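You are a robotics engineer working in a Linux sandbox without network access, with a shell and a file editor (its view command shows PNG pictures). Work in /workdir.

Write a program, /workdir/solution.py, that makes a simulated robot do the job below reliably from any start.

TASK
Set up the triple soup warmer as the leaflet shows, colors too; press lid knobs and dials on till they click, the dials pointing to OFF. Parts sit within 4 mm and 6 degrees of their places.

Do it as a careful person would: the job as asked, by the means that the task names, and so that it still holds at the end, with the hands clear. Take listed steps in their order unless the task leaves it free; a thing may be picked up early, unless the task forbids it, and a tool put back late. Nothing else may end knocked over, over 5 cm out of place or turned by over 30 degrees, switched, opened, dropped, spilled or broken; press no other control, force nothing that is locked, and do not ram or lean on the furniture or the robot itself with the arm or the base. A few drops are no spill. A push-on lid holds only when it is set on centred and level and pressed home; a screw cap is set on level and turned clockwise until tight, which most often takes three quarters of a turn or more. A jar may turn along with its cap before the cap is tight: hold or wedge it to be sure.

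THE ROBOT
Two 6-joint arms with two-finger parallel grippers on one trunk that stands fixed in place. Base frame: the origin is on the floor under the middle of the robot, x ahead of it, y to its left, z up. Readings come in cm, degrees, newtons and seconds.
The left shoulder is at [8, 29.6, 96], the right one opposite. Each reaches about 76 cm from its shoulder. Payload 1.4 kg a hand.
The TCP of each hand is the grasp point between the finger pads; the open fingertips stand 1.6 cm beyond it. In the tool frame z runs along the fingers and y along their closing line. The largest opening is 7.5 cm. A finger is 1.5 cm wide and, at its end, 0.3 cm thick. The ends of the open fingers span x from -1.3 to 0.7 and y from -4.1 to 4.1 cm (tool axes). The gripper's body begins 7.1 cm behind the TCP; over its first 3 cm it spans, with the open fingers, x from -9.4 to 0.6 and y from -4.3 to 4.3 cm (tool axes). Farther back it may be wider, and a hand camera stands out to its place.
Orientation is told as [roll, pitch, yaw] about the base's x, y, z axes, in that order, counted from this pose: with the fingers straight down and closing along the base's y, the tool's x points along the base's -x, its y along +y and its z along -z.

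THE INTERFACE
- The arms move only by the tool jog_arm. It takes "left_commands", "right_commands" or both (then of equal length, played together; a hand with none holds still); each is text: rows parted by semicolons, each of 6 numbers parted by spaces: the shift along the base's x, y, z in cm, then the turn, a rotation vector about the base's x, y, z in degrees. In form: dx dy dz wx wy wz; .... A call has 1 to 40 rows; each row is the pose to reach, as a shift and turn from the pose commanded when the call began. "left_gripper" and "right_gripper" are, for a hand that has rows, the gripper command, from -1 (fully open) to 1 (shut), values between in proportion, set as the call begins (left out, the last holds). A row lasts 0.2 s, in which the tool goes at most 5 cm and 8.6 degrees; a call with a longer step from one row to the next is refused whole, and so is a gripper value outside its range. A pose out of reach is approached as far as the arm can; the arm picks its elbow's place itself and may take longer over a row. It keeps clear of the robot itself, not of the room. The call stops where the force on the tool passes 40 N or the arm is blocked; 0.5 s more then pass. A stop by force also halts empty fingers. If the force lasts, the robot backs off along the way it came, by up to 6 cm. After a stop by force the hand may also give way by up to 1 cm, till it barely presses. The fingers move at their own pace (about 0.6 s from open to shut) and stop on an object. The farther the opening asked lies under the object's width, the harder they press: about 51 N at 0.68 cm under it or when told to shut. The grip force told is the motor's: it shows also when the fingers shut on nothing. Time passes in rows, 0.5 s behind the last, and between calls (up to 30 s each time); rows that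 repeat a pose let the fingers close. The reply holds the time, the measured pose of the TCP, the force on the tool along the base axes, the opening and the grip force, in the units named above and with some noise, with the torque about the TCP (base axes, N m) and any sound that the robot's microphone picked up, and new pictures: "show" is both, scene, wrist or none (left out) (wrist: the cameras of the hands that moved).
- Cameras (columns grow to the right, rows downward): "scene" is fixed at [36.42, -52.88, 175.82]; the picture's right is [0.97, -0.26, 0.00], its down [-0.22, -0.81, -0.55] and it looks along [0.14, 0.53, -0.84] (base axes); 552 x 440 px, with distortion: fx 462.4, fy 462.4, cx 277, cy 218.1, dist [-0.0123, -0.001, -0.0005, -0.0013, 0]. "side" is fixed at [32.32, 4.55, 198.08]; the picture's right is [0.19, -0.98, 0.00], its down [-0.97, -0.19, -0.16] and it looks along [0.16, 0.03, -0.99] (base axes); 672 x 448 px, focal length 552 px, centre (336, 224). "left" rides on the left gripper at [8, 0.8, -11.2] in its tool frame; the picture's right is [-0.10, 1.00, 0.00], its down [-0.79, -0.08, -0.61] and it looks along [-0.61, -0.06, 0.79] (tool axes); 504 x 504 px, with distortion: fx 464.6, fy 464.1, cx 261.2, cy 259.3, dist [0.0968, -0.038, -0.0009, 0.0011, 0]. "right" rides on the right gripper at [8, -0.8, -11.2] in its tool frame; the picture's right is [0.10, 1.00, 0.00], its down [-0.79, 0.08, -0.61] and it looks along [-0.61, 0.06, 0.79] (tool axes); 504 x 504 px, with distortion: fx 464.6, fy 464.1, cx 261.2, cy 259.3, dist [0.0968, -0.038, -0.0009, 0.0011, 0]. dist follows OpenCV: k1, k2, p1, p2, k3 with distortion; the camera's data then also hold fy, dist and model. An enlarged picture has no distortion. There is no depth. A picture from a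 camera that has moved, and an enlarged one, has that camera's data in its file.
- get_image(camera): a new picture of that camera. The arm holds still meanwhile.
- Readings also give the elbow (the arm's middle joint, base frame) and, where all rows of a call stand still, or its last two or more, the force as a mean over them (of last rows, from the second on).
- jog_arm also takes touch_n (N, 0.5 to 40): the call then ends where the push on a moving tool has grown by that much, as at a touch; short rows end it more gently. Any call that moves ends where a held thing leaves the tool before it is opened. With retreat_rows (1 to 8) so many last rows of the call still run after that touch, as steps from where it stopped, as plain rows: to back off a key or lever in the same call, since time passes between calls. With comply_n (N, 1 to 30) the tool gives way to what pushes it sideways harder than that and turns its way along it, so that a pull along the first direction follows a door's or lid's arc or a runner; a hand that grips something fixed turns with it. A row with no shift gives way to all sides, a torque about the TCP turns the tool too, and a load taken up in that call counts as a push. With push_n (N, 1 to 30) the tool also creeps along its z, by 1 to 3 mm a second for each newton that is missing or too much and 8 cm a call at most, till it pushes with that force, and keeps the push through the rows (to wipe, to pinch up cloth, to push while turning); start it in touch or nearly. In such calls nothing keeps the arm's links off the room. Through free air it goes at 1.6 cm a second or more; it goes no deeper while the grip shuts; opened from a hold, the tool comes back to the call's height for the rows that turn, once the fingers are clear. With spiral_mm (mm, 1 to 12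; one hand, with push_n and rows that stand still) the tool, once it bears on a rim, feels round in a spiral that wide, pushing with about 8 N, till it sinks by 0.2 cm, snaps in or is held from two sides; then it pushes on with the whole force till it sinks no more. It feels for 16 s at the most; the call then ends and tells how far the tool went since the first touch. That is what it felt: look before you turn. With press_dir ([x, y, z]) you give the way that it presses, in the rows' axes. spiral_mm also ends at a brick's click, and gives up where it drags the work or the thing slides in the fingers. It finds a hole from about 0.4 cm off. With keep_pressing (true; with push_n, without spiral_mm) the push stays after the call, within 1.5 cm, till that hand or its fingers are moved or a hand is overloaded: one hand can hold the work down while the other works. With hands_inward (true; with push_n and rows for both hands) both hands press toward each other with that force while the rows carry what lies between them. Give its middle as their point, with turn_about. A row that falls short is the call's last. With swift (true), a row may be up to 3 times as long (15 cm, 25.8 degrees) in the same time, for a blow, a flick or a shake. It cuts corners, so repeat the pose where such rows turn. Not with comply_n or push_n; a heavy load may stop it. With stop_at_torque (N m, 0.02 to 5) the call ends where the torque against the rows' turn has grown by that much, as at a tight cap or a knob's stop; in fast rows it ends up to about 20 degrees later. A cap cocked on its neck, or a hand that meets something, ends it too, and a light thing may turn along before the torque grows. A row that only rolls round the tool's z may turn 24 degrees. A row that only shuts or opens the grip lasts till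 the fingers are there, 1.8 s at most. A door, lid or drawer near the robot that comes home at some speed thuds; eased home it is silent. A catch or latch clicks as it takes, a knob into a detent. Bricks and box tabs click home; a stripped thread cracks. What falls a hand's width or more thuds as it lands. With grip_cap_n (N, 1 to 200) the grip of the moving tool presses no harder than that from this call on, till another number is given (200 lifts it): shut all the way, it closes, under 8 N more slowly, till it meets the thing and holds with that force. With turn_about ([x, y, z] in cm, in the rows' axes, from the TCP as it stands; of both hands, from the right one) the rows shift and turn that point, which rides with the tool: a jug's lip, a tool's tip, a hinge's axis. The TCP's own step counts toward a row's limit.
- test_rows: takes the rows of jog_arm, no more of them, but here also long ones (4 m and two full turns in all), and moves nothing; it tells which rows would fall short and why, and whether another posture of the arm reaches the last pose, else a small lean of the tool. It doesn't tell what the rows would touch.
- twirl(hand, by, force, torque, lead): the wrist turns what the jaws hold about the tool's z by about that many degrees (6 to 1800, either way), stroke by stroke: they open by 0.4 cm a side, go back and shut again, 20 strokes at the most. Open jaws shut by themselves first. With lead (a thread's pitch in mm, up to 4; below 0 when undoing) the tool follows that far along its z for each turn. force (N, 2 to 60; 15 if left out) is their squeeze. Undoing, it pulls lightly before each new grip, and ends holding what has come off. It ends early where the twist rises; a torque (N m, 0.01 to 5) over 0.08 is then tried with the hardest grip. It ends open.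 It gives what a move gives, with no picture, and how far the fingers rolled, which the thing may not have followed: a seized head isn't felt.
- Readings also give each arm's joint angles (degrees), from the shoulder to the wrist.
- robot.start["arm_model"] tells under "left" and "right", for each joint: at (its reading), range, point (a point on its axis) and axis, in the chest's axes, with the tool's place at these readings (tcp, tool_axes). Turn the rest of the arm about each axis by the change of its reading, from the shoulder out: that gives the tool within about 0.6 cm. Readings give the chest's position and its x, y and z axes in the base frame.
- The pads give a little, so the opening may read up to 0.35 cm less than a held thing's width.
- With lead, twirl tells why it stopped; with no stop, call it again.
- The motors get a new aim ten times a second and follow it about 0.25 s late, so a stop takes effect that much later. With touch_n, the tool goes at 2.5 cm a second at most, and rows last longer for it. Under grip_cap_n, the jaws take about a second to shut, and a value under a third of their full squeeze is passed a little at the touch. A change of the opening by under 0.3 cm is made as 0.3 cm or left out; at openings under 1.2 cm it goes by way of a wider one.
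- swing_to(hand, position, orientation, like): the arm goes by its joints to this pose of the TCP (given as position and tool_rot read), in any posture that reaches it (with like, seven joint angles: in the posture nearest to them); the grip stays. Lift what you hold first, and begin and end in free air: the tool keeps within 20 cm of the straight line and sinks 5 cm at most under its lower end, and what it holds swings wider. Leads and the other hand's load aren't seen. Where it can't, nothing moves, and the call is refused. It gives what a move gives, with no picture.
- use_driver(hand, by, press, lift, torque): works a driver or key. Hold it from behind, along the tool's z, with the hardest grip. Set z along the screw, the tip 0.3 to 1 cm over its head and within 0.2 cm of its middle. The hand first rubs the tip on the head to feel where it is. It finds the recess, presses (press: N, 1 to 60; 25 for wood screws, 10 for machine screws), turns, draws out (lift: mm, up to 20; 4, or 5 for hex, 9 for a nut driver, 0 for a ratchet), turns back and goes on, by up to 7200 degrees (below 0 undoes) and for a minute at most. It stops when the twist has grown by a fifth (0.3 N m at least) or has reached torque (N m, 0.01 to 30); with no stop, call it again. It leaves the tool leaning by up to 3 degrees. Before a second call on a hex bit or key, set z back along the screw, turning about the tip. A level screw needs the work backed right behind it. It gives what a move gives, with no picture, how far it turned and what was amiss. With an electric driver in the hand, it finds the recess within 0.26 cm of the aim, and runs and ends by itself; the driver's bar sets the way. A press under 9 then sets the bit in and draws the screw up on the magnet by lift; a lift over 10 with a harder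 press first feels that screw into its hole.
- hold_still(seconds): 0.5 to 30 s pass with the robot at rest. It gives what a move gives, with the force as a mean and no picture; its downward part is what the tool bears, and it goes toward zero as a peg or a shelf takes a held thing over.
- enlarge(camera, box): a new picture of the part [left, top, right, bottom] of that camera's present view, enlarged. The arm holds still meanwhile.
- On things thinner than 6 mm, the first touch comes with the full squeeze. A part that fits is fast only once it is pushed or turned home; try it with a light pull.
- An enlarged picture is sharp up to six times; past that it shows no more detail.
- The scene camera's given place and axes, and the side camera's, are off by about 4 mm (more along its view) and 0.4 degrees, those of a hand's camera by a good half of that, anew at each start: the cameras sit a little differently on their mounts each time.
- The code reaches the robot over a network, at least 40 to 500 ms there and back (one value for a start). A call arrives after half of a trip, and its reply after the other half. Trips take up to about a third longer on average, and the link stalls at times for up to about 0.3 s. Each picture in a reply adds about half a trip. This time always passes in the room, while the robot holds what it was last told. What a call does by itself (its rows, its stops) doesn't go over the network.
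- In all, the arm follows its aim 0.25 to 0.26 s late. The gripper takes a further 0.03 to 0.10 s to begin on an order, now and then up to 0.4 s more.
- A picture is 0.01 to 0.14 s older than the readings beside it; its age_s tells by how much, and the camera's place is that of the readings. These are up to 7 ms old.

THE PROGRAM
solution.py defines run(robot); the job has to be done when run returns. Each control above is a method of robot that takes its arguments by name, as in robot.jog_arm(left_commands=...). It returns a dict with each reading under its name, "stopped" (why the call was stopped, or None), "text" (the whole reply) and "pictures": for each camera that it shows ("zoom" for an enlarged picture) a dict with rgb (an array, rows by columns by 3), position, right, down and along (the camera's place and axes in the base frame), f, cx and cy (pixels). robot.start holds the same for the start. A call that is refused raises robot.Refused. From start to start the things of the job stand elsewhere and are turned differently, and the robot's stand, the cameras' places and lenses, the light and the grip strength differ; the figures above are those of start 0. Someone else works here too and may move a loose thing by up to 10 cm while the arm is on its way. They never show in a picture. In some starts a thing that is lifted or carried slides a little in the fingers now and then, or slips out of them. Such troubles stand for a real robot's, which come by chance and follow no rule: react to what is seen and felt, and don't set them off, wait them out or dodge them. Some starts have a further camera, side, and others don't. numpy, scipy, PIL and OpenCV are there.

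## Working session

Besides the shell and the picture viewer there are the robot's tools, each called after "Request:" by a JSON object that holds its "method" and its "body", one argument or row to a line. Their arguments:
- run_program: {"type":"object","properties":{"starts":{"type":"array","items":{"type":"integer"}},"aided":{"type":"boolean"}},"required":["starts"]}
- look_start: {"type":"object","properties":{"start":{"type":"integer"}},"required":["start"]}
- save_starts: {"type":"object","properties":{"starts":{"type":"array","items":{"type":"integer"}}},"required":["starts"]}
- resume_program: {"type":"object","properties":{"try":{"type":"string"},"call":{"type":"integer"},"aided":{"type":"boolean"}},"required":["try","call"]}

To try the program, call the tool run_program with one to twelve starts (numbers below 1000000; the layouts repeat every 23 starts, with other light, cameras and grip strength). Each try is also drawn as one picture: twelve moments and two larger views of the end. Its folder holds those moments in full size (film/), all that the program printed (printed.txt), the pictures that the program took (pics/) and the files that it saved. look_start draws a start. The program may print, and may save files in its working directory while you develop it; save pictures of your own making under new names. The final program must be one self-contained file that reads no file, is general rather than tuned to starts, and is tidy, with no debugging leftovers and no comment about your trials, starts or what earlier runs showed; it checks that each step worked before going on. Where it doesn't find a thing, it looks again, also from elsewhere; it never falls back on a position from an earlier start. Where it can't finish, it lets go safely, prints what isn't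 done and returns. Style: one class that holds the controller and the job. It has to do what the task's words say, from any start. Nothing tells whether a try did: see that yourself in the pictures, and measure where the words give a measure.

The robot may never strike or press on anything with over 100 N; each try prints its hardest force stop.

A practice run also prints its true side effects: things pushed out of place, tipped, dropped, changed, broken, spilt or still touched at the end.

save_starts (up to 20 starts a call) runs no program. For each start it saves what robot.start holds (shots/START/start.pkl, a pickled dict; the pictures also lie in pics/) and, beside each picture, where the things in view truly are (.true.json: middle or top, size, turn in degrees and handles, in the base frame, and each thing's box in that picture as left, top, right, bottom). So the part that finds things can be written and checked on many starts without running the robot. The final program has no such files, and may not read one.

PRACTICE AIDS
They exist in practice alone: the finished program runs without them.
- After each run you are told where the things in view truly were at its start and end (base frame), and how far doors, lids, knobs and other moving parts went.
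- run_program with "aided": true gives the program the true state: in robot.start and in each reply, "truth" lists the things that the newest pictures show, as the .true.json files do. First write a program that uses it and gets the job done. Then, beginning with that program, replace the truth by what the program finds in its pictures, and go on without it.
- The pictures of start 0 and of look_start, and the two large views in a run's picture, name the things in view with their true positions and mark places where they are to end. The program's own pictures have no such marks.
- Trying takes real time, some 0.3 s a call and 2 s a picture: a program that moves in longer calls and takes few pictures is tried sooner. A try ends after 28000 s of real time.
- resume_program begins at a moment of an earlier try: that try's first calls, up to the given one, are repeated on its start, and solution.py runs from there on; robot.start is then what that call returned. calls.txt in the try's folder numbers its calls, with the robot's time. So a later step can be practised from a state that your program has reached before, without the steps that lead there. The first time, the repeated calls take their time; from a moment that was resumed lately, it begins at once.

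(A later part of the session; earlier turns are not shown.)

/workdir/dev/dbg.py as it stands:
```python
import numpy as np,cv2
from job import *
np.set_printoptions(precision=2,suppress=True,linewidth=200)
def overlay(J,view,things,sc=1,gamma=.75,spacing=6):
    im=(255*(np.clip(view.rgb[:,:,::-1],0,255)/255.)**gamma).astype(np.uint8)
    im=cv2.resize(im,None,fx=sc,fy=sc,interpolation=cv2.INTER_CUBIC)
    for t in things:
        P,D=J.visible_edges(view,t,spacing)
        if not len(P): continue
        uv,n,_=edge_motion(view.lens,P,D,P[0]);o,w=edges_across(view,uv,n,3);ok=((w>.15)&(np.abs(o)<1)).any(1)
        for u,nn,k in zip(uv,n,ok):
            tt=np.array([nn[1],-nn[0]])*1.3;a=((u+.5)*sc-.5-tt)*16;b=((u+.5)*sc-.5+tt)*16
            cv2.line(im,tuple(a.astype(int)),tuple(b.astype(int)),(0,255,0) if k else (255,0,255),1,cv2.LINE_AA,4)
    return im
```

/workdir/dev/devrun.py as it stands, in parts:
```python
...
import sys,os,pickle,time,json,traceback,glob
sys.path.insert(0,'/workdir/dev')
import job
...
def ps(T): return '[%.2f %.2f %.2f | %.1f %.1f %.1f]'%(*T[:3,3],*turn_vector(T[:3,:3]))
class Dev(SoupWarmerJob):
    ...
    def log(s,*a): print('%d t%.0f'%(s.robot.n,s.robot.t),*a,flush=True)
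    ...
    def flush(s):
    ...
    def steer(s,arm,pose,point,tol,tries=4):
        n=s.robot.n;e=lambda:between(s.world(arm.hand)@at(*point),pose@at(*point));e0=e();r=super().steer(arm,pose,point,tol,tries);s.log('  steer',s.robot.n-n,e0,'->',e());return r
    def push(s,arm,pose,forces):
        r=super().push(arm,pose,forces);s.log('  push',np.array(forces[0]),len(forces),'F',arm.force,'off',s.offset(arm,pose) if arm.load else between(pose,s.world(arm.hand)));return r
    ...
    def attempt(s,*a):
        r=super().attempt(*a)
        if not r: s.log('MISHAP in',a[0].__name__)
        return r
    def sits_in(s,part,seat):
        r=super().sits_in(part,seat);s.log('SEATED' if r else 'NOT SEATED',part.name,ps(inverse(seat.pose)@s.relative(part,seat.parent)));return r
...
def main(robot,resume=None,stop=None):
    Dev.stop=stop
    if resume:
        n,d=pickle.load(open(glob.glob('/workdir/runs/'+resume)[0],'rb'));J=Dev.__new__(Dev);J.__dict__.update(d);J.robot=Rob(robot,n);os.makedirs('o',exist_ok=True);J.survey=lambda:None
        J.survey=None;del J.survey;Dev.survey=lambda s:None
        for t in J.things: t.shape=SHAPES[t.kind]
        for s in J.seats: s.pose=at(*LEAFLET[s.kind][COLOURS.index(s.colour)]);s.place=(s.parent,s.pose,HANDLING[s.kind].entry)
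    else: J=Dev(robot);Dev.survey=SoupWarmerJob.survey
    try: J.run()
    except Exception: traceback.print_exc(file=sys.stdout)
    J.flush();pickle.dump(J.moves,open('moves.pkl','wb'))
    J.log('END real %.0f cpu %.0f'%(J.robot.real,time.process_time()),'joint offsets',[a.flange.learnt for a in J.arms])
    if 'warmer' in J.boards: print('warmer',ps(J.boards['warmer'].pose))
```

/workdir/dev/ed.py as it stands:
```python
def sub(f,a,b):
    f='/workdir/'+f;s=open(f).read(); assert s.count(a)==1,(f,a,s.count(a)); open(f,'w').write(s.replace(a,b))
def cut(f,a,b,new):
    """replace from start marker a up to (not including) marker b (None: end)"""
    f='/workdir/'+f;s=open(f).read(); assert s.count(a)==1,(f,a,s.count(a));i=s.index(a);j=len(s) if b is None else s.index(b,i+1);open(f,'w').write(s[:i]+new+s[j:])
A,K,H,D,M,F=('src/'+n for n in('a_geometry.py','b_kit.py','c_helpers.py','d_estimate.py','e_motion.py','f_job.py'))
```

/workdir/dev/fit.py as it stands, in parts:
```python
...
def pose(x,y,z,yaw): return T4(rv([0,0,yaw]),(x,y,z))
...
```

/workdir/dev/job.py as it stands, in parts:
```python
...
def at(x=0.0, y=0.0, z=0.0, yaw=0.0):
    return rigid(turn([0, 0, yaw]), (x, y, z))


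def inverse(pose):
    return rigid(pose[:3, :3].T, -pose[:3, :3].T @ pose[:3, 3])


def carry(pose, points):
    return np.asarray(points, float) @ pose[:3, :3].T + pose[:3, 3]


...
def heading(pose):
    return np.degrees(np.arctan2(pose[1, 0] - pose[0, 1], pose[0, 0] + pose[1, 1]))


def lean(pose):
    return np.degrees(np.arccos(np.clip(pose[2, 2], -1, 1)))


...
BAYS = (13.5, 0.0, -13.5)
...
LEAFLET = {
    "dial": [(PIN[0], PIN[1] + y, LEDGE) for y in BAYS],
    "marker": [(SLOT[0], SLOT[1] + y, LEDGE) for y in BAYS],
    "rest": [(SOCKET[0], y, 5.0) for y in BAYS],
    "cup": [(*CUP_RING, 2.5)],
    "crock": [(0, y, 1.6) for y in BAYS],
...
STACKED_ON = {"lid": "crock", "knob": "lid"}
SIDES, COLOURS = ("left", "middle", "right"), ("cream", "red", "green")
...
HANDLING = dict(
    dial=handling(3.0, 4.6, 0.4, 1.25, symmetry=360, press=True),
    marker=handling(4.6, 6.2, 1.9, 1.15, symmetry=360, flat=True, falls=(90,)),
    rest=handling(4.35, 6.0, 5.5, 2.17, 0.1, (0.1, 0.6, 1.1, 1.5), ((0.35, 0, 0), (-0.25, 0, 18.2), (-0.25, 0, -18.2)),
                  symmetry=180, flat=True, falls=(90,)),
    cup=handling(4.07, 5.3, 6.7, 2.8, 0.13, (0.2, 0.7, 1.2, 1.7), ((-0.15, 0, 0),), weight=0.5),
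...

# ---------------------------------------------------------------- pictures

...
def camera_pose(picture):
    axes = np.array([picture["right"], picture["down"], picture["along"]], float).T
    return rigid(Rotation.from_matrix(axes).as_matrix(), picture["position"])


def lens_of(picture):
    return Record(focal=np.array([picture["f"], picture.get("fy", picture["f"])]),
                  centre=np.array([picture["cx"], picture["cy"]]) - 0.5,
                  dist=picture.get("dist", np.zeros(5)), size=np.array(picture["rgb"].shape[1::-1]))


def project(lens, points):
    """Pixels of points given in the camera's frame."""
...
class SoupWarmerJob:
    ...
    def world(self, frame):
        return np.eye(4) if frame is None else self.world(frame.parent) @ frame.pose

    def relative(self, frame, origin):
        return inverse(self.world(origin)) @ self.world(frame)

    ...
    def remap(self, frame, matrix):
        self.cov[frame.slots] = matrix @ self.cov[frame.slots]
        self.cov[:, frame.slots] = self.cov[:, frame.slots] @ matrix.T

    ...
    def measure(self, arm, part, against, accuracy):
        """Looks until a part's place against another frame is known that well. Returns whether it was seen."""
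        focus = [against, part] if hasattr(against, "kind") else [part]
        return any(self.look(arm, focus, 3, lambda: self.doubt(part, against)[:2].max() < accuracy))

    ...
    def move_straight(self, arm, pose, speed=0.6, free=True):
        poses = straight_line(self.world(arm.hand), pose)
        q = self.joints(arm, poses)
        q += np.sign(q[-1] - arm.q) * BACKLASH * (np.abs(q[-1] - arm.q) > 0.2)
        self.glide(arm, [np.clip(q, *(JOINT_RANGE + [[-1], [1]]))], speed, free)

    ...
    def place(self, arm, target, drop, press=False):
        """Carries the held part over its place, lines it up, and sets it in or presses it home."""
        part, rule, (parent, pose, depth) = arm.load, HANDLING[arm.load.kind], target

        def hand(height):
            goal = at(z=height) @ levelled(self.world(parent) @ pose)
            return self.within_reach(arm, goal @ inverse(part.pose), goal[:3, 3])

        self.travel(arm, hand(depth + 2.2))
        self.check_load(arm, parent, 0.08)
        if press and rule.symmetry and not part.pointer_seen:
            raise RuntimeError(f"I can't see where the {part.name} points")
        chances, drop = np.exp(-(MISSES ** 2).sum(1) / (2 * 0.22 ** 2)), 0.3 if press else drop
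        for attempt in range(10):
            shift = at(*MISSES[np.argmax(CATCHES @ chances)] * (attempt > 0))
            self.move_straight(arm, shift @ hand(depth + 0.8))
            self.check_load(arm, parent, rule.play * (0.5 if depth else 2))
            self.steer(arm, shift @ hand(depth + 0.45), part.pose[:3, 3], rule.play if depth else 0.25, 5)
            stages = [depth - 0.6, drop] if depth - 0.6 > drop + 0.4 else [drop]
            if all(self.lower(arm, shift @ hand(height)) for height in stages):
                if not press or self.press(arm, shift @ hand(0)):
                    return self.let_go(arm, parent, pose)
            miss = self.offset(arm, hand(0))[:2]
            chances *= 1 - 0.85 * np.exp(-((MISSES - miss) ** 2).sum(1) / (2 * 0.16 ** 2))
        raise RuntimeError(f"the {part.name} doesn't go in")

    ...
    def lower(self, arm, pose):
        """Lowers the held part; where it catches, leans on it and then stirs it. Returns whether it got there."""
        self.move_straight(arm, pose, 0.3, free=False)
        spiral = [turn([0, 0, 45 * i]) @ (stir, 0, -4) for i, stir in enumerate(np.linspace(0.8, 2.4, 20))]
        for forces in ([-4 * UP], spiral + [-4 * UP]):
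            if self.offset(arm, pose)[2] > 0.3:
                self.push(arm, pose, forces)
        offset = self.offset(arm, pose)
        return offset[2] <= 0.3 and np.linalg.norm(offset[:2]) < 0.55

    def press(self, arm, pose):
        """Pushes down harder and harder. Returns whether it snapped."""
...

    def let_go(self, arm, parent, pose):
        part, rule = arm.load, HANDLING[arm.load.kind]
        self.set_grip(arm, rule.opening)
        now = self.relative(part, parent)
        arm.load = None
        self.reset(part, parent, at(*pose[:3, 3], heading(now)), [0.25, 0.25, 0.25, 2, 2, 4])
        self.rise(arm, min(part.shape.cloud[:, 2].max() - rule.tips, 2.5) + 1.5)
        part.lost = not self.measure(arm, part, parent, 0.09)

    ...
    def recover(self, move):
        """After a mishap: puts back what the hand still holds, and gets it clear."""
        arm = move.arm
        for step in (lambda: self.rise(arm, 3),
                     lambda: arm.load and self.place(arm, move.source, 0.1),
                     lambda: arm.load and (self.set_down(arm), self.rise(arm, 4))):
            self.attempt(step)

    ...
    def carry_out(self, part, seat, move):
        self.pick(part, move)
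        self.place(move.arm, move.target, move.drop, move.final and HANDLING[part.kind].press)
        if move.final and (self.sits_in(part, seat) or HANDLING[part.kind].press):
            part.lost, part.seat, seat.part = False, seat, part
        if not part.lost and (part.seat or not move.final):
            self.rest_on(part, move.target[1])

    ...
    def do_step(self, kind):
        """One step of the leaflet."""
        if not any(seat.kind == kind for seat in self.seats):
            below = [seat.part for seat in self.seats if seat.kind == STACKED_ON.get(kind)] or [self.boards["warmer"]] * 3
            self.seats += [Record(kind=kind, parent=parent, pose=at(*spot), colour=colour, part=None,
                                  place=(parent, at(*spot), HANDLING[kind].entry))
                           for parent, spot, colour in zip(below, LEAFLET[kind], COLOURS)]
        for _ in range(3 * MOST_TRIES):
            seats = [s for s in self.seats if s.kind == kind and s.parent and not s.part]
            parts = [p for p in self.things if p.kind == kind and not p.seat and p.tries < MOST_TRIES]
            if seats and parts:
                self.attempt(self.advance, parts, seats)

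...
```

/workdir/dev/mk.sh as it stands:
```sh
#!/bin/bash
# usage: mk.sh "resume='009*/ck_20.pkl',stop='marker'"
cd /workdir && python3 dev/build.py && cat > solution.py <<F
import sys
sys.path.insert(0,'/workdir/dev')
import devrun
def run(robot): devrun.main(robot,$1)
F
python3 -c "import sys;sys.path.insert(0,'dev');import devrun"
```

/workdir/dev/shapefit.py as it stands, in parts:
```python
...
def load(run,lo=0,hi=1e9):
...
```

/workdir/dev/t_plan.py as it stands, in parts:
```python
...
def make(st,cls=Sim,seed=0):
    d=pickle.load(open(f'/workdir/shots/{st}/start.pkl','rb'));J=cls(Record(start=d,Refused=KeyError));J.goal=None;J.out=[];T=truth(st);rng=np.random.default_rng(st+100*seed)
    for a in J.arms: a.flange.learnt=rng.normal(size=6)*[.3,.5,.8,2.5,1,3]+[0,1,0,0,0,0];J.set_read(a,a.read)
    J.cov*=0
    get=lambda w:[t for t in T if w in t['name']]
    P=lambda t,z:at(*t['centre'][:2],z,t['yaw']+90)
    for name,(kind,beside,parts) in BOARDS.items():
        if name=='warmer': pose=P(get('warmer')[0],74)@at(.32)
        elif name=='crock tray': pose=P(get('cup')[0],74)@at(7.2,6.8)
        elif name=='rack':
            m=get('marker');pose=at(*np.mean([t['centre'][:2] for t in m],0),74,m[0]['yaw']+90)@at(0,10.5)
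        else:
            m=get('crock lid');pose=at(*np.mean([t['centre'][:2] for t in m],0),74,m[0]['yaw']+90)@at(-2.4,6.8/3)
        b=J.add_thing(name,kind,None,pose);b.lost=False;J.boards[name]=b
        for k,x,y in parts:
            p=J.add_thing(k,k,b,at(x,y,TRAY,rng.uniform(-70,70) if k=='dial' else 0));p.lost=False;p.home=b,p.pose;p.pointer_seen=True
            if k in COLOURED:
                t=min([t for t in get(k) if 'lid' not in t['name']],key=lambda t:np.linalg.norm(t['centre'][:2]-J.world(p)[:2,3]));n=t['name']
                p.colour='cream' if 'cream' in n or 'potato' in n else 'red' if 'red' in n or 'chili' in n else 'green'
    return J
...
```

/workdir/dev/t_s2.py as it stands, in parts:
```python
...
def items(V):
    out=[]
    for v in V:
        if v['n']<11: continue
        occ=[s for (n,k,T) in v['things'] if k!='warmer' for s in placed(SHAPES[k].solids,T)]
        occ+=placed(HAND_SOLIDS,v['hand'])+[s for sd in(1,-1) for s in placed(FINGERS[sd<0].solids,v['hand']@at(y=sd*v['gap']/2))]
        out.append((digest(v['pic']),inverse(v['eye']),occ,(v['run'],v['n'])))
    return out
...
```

```bash
cd /workdir && ls shots | tr '\n' ' '; ls shots/0/pics; python3 - <<'E'
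import json,glob
d=json.load(open(sorted(glob.glob('shots/0/pics/*scene*.true.json'))[0]))
print(d.keys()); print([t['name'] for t in d['things']])
print({k:v for k,v in d.items() if k!='things'})
E
ls v pics | head -60; awk '$1>=305 && $1<=346' runs/022_start3/printed.txt | grep -v "  see" | cut -c1-170
```

```text
0 1 10 11 12 13 14 15 16 17 18 19 2 20 21 22 3 4 5 6 7 8 9 000_left.json
000_left.png
000_left.true.json
000_right.json
000_right.png
000_right.true.json
000_scene.json
000_scene.png
000_scene.true.json
000_side.json
000_side.png
000_side.true.json
dict_keys(['time_s', 'things'])
['warmer base', 'small cream crock', 'small crock lid', 'lid rest', 'potato soup marker', 'small red crock', 'small crock lid', 'lid rest', 'chili soup marker', 'small green crock', 'small crock lid', 'lid rest', 'pea soup marker', 'steel spoon cup', 'black lid knob', 'white heat dial']
{'time_s': 0.0}
pics:

v:
s.png
s1.png
s14.png
scene0.png
scene1.png
scene2.png
scene3.png
side0.png
side1.png
side2.png
side3.png
307 t616   steer 1 [-0.24 -0.15 -0.63  0.26  0.39  0.07] -> [ 0.1   0.02  0.06  0.81 -0.7  -0.  ]
308 t617   grip 0 -> 1.2
317 t635   steer 2 [ 0.3  -0.09 -0.34 -0.48 -0.49  0.09] -> [ 0.19 -0.1  -0.04 -0.68 -0.25 -0.11]
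317 t635   lower from [-0.19  0.1   1.09]
319 t638   push [-0. -0. -4.] 1 F [ 2.   0.  -1.6] off [-0.66  0.04 -0.5 ]
319 t638   lower False off [-0.66  0.04 -0.5   0.33  1.41  0.18] F [ 2.   0.  -1.6]
321 t640   steer 0 [ 0.13  0.01 -0.14 -0.3  -0.09 -0.18] -> [ 0.13  0.01 -0.14 -0.3  -0.09 -0.18]
321 t640   lower from [-0.13 -0.01  1.19]
323 t644   push [-0. -0. -4.] 1 F [ 1.6  0.2 -2.3] off [-0.66 -0.05 -0.56]
323 t644   lower False off [-0.66 -0.05 -0.56  0.29  1.32 -0.12] F [ 1.6  0.2 -2.3]
325 t646   steer 0 [-0.01 -0.03 -0.14 -0.24  0.   -0.  ] -> [-0.01 -0.03 -0.14 -0.24  0.   -0.  ]
325 t646   lower from [0.01 0.03 1.19]
327 t650   push [-0. -0. -4.] 1 F [ 1.9  0.6 -2.5] off [-0.66 -0.08 -0.52]
327 t650   lower False off [-0.66 -0.08 -0.52 -0.04  1.42 -0.04] F [ 1.9  0.6 -2.5]
329 t652   steer 0 [-0.05  0.01 -0.33  0.01 -0.01 -0.04] -> [-0.05  0.01 -0.33  0.01 -0.01 -0.04]
329 t652   lower from [ 0.05 -0.01  1.38]
331 t656   push [-0. -0. -4.] 1 F [ 0.6 -0.3 -1.8] off [-0.68 -0.03 -0.5 ]
331 t656   lower False off [-0.68 -0.03 -0.5   0.12  1.37  0.07] F [ 0.6 -0.3 -1.8]
333 t658   steer 0 [ 0.08 -0.02 -0.1  -0.13 -0.05 -0.04] -> [ 0.08 -0.02 -0.1  -0.13 -0.05 -0.04]
333 t658   lower from [-0.08  0.02  1.15]
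335 t662   push [-0. -0. -4.] 1 F [ 2.3 -0.3 -2. ] off [-0.69 -0.1  -0.4 ]
335 t662   lower False off [-0.69 -0.1  -0.4  -0.02  1.36 -0.24] F [ 2.3 -0.3 -2. ]
338 t667   steer 1 [-0.1  -0.03 -0.52 -0.05  0.29  0.07] -> [-0.07 -0.08 -0.37 -0.15  0.19 -0.02]
338 t667   lower from [0.07 0.08 1.42]
340 t670   push [-0. -0. -4.] 1 F [ 2.1  1.1 -1.4] off [-0.68 -0.18 -0.52]
340 t670   lower False off [-0.68 -0.18 -0.52 -0.2   1.54 -0.16] F [ 2.1  1.1 -1.4]
342 t672   steer 0 [-0.01 -0.03 -0.14 -0.07 -0.22 -0.14] -> [-0.01 -0.03 -0.14 -0.07 -0.22 -0.14]
342 t672   lower from [0.01 0.03 1.19]
343 t674   lower True off [-0.05 -0.03  0.27  0.12  0.08 -0.22] F [ 0.6  0.3 -2.1]
343 t674   lower from [-0.05 -0.03  5.12]
345 t679   push [-0. -0. -4.] 1 F [-1.6 -0.1 -1.6] off [-0.44 -0.07 -0.2 ]
345 t679   lower True off [-0.44 -0.07 -0.2   0.04  0.91 -0.03] F [-1.6 -0.1 -1.6]
346 t680   grip 2.6 -> 2.58
```

```bash
cd /workdir && cat > dev/t_leaf.py <<'E'
import sys;sys.path.insert(0,'/workdir/dev')
import cv2,numpy as np,json,pickle
from job import *
tiles=[]
for st in range(23):
    d=pickle.load(open(f'shots/{st}/start.pkl','rb'));pic=d['pictures']['scene']
    T=[t for t in json.load(open(f'shots/{st}/pics/000_scene.true.json'))['things'] if 'warmer' in t['name']][0]
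    W=at(*T['centre'][:2],74,T['yaw']+90)
    cam=inverse(camera_pose(pic));lens=lens_of(pic)
    # leaflet plane guess: from (14,*,0) leaning to (30,*,34)
    u,v=np.meshgrid(np.linspace(27,-27,330),np.linspace(1.05,-.05,260))
    P=np.stack([15+v*14,u,v*36],-1).reshape(-1,3)
    px=project(lens,carry(cam@W,P)).reshape(260,330,2).astype(np.float32)
    im=cv2.remap(pic['rgb'],px[...,0],px[...,1],cv2.INTER_CUBIC)
    cv2.putText(im,str(st),(3,16),0,.6,(255,0,0),2);tiles.append(im)
tiles.append(tiles[0]*0)
cv2.imwrite('v/s.png',np.vstack([np.hstack(tiles[i:i+6]) for i in range(0,24,6)])[...,::-1])
E
python3 dev/t_leaf.py
```

```text
(no output)
```

View /workdir/v/s.png

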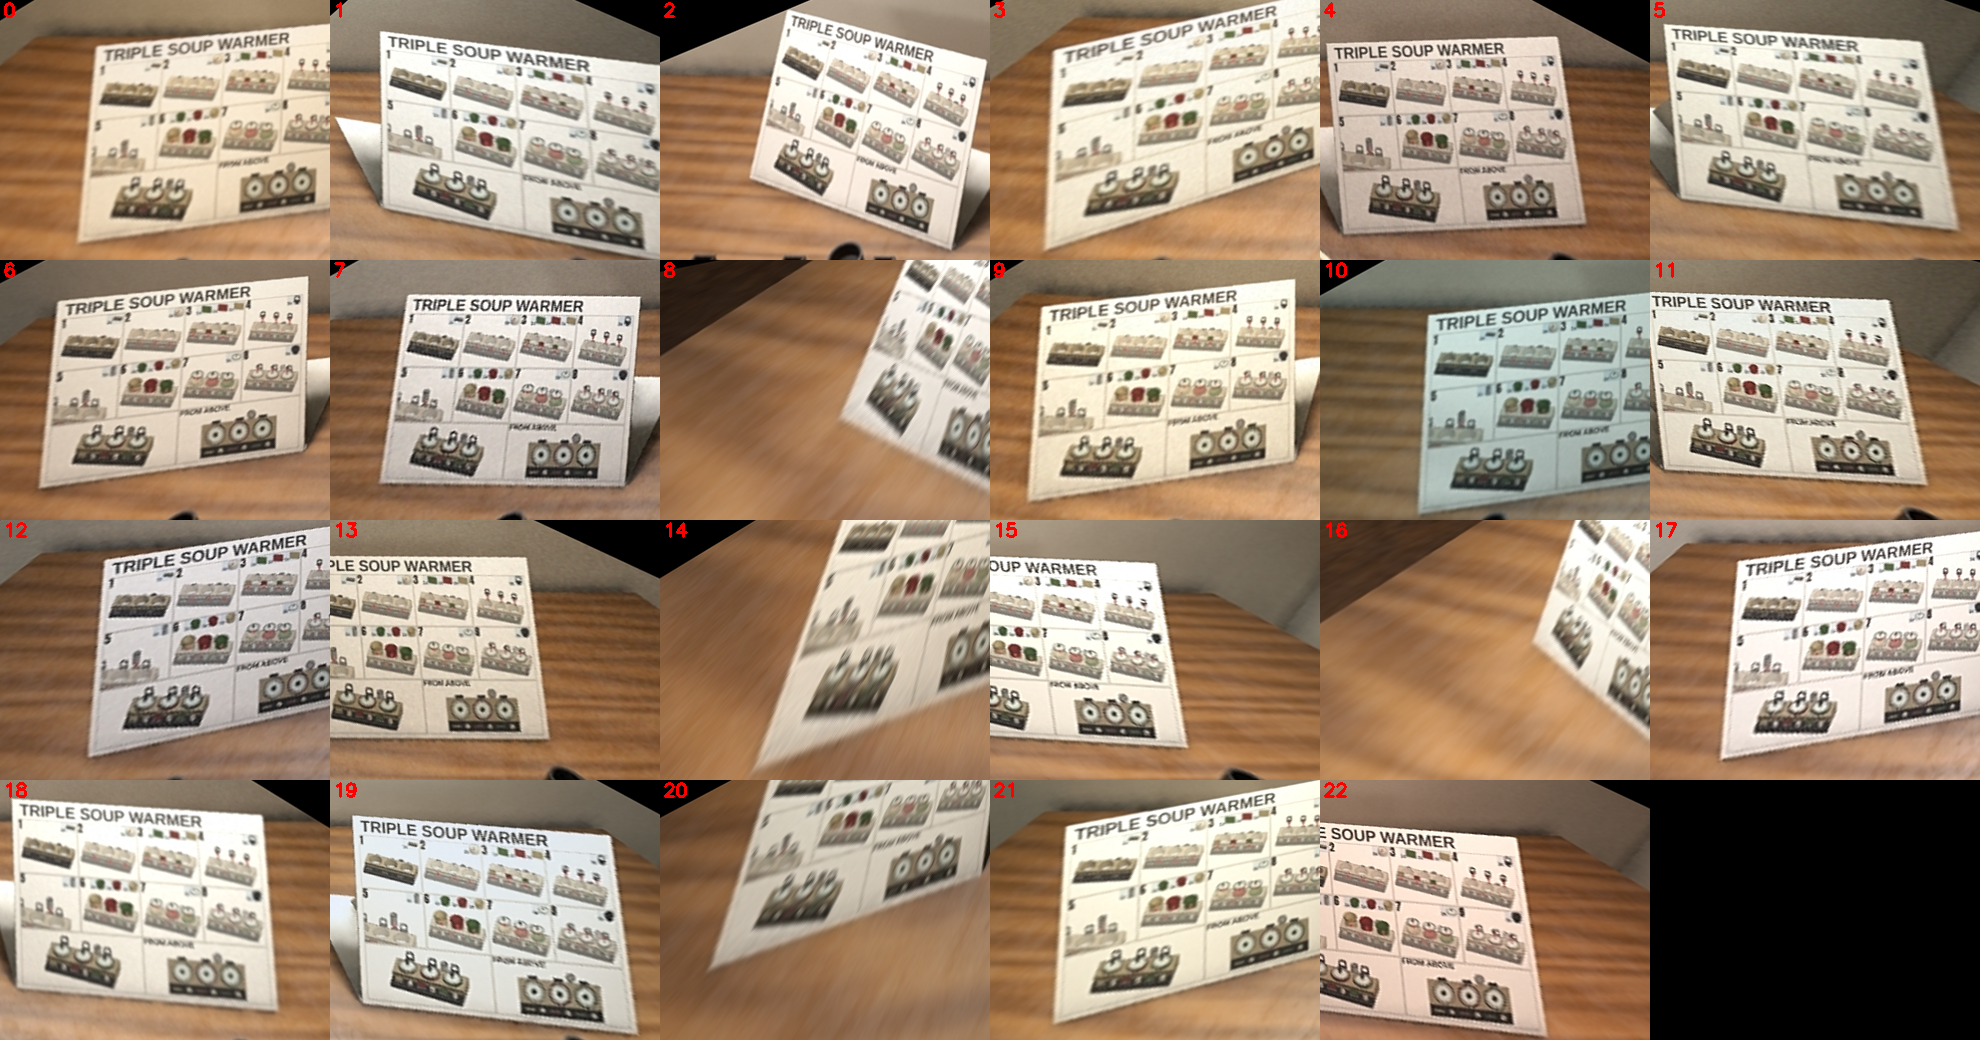

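```bash
cd /workdir && cat > dev/t_land.py <<'E'
import sys,glob,pickle;sys.path.insert(0,'/workdir/dev')
from job import *
np.set_printoptions(precision=2,suppress=True,linewidth=170)
import collections
R=collections.defaultdict(list)
for f in sorted(glob.glob('runs/%s*/moves.pkl'%sys.argv[1])):
    for m in pickle.load(open(f,'rb')):
        if m['who']!='glide' and False: continue
        if len(m['aims'])<3: continue
        d=m['q']-m['q0'];lead=m['aims'][-1]-m['q']
        R[m['load'],m['who']].append(np.r_[d,lead,m['sag'],m['F']])
for k,v in sorted(R.items(),key=lambda kv:str(kv[0])):
    v=np.array(v)
    if k[1]!='glide': print(k,len(v));continue
print()
for load in (None,'dial','marker','rest','cup','crock','lid','knob'):
    v=np.vstack([np.array(x) for k,x in R.items() if k[0]==load and k[1] not in('push','ease_aim')])
    out=[]
    for j in range(6):
        p=v[v[:,j]>.4];n=v[v[:,j]<-.4]
        if len(p)>3 and len(n)>3:
            a,b=(np.median(x[:,6+j]-x[:,12+j]) for x in (p,n));sa,sb=(1.48*np.median(abs(x[:,6+j]-x[:,12+j]-np.median(x[:,6+j]-x[:,12+j]))) for x in (p,n))
            out.append('j%d %+.2f±%.2f(%.2f %.2f)'%(j,(a+b)/2,(a-b)/2,sa,sb))
    print('%-7s'%load,len(v),' '.join(out),'Fz %.1f'%np.median(v[:,-1]))
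E
python3 dev/t_land.py 022
```

```text
('crock', 'move_straight') 66
('crock', 'push') 8
('crock', 'rise') 18
('crock', 'steer') 45
('crock', 'travel') 18
('cup', 'move_straight') 20
('cup', 'push') 6
('cup', 'rise') 6
('cup', 'steer') 12
('cup', 'travel') 6
('dial', 'move_straight') 38
('dial', 'push') 43
('dial', 'rise') 18
('dial', 'steer') 35
('dial', 'travel') 18
('knob', 'move_straight') 42
('knob', 'push') 37
('knob', 'rise') 18
('knob', 'steer') 43
('knob', 'travel') 18
('lid', 'move_straight') 48
('lid', 'push') 4
('lid', 'rise') 24
('lid', 'steer') 24
('lid', 'travel') 24
('marker', 'move_straight') 62
('marker', 'push') 5
('marker', 'rise') 18
('marker', 'steer') 47
('marker', 'travel') 18
('rest', 'move_straight') 75
('rest', 'push') 38
('rest', 'rise') 18
('rest', 'steer') 67
('rest', 'travel') 18
(None, 'move_straight') 122
(None, 'rise') 125
(None, 'steer') 208
(None, 'travel') 202

None    657 j0 -0.01±0.22(0.18 0.25) j1 +0.03±0.80(0.38 0.57) j2 +0.12±0.44(0.65 0.63) j3 +0.05±0.58(0.60 0.48) j4 -0.03±0.50(0.32 0.43) j5 -0.02±0.26(0.29 0.40) Fz 0.3
dial    109 j0 +0.01±0.25(0.15 0.10) j1 -0.01±0.91(0.27 0.75) j2 +0.12±0.34(0.33 0.41) j3 -0.07±0.43(0.41 0.38) j4 +0.01±0.55(0.19 0.33) j5 +0.08±0.25(0.24 0.13) Fz 0.3
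marker  145 j1 +0.05±0.94(0.27 0.26) j2 +0.16±0.51(0.53 0.82) j3 -0.10±0.57(0.71 0.49) j4 -0.05±0.45(0.10 0.39) j5 +0.09±0.31(0.29 0.20) Fz 0.2
rest    178 j0 -0.06±0.23(0.23 0.12) j1 +0.29±0.90(0.47 0.24) j2 -0.01±0.41(0.60 0.68) j3 -0.16±0.44(0.45 0.42) j4 -0.08±0.50(0.18 0.29) j5 -0.09±0.25(0.13 0.21) Fz 0.1
cup     44 j1 +0.21±1.13(0.51 0.11) j2 -0.55±0.27(0.72 1.17) j3 -0.11±0.33(0.44 0.45) j4 -0.13±0.40(0.23 0.22) Fz -0.6
crock   147 j0 -0.07±0.16(0.25 0.15) j1 +0.10±1.01(0.43 1.41) j2 -0.15±0.39(0.66 0.66) j3 -0.39±0.27(0.67 0.29) j4 -0.19±0.55(0.49 0.52) j5 -0.15±0.48(0.98 0.95) Fz -2.5
lid     120 j0 +0.08±0.13(0.19 0.21) j1 -0.21±0.97(0.40 0.83) j2 +0.25±0.43(0.52 0.53) j3 -0.21±0.48(0.44 0.49) j4 +0.13±0.38(0.20 0.16) j5 +0.09±0.15(0.28 0.30) Fz -0.3
knob    121 j1 +0.28±0.87(0.27 1.62) j2 +0.18±-0.03(0.61 0.53) j3 +0.01±0.40(0.63 0.45) j4 +0.13±0.34(0.28 0.16) j5 +0.09±0.22(0.18 0.25) Fz 0.2
```

```bash
cd /workdir/dev && python3 - <<'E'
from ed import *
sub(F,'''                self.push(arm, pose, forces)
        offset = self.offset(arm, pose)
''','''                self.push(arm, pose, forces)
        if self.offset(arm, pose)[2] < -0.3:
            self.move_straight(arm, pose, 0.3, free=False)
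        offset = self.offset(arm, pose)
''')
sub(F,"return offset[2] <= 0.3 and np.linalg.norm(offset[:2]) < 0.55","return offset[2] < 0.33 and np.linalg.norm(offset[:2]) < 0.55")
sub(F,"            if self.offset(arm, pose)[2] > 0.3:","            if self.offset(arm, pose)[2] > 0.33:")
sub(F,'''                    return self.let_go(arm, parent, pose)
''','''                    return
''')
sub(F,'''    def let_go(self, arm, parent, pose):
        part, rule = arm.load, HANDLING[arm.load.kind]
''','''    def centre(self, arm, seat):
        """Eases the stack that a pressed part sits on back to the middle of its well."""
        warmer, part = self.boards["warmer"], arm.load
        self.measure(arm, part, warmer, 0.08)
        shift = carry(self.world(warmer), (0, seat.bay, 0)) - self.world(part)[:3, 3]
        self.steer(arm, at(*np.clip(shift[:2], -0.5, 0.5)) @ self.world(arm.hand), part.pose[:3, 3], 0.15, 2)

    def let_go(self, arm, target):
        part, rule, (parent, pose, _) = arm.load, HANDLING[arm.load.kind], target
''')
sub(F,'''lambda: arm.load and self.place(arm, move.source, 0.1),''','''lambda: arm.load and (self.place(arm, move.source, 0.1), self.let_go(arm, move.source)),''')
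sub(F,'''        self.place(move.arm, move.target, move.drop, move.final and HANDLING[part.kind].press)
        if move.final and (self.sits_in(part, seat) or HANDLING[part.kind].press):
            part.lost, part.seat, seat.part = False, seat, part
''','''        press = move.final and HANDLING[part.kind].press
        self.place(move.arm, move.target, move.drop, press)
        if press and part.kind in STACKED_ON:
            self.attempt(self.centre, move.arm, seat)
        self.let_go(move.arm, move.target)
        if move.final and (self.sits_in(part, seat) or press):
            part.lost, part.seat, seat.part = False, seat, part
''')
sub(F,'''colour=colour, part=None,''','''colour=colour, bay=bay, part=None,''')
sub(F,'''for parent, spot, colour in zip(below, LEAFLET[kind], COLOURS)]''','''for parent, spot, colour, bay in zip(below, LEAFLET[kind], COLOURS, BAYS)]''')
sub('dev/devrun.py',"    Dev.stop=stop\n","    Dev.stop=stop;out=sys.stdout;sys.stdout=open('log.txt','w')\n")
sub('dev/devrun.py',"    if 'warmer' in J.boards: print('warmer',ps(J.boards['warmer'].pose))",'''    if 'warmer' in J.boards:
        W=J.boards['warmer'];print('warmer',ps(W.pose))
        for s in J.seats:
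            if s.part: e=J.relative(s.part,W);n=np.array(LEAFLET[s.kind][COLOURS.index(s.colour)][:2])+(0,s.bay*(s.kind in STACKED_ON));print('FINAL',s.kind,s.colour,'%.2f'%np.linalg.norm(e[:2,3]-n),e[:2,3]-n,'z %.2f lean %.1f yaw %.1f'%(e[2,3],lean(e),heading(e)))
    sys.stdout.flush();sys.stdout=out;print([l.strip()[:80] for l in open('log.txt') if l[:3] in('The','Not','Tra','the','I c','no ')][-6:])''')
E
cd ..; dev/mk.sh ""; timeout 300 python3 dev/t_plan.py "[4]"; cat > dev/rep.sh <<'E'
#!/bin/bash
# summary of a batch
for d in /workdir/runs/$1*; do echo "== $(basename $d) $(grep 'END real' $d/log.txt | cut -d' ' -f1-7) misses: $(awk '/PICK/{k=$4; if($5!~/^\[/)k=$5} /lower False/{printf "%s ",k}' $d/log.txt) worst: $(grep FINAL $d/log.txt | sort -k4 -n | tail -1 | cut -d' ' -f2-4)"
grep -v "  see \|steer\| t[0-9]* SEATED \|PICK\|CHECKP\|lower\|push\|grip [0-9]\|heard: snap\|TEXT.*blocked\|board\|FINAL\|END real\|^warmer\|is set up" $d/log.txt | cut -c1-150 | head -${2:-14}; done
E
chmod +x dev/rep.sh
```

```text
The warmer is set up.
4 diL28/4 diR36/5 diL38/7 maL18/1 maL30/2 maL28/3 reL54/2 reL60/2 reL64/6d0.6 cuL62/7d1.2 crL40/2 crL56/3 crL64/4 liR56/4 liL60/6 li*R38/0 liL42/1 knL40/1 knL46/2 knL52/3 rows 1985 65s
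```

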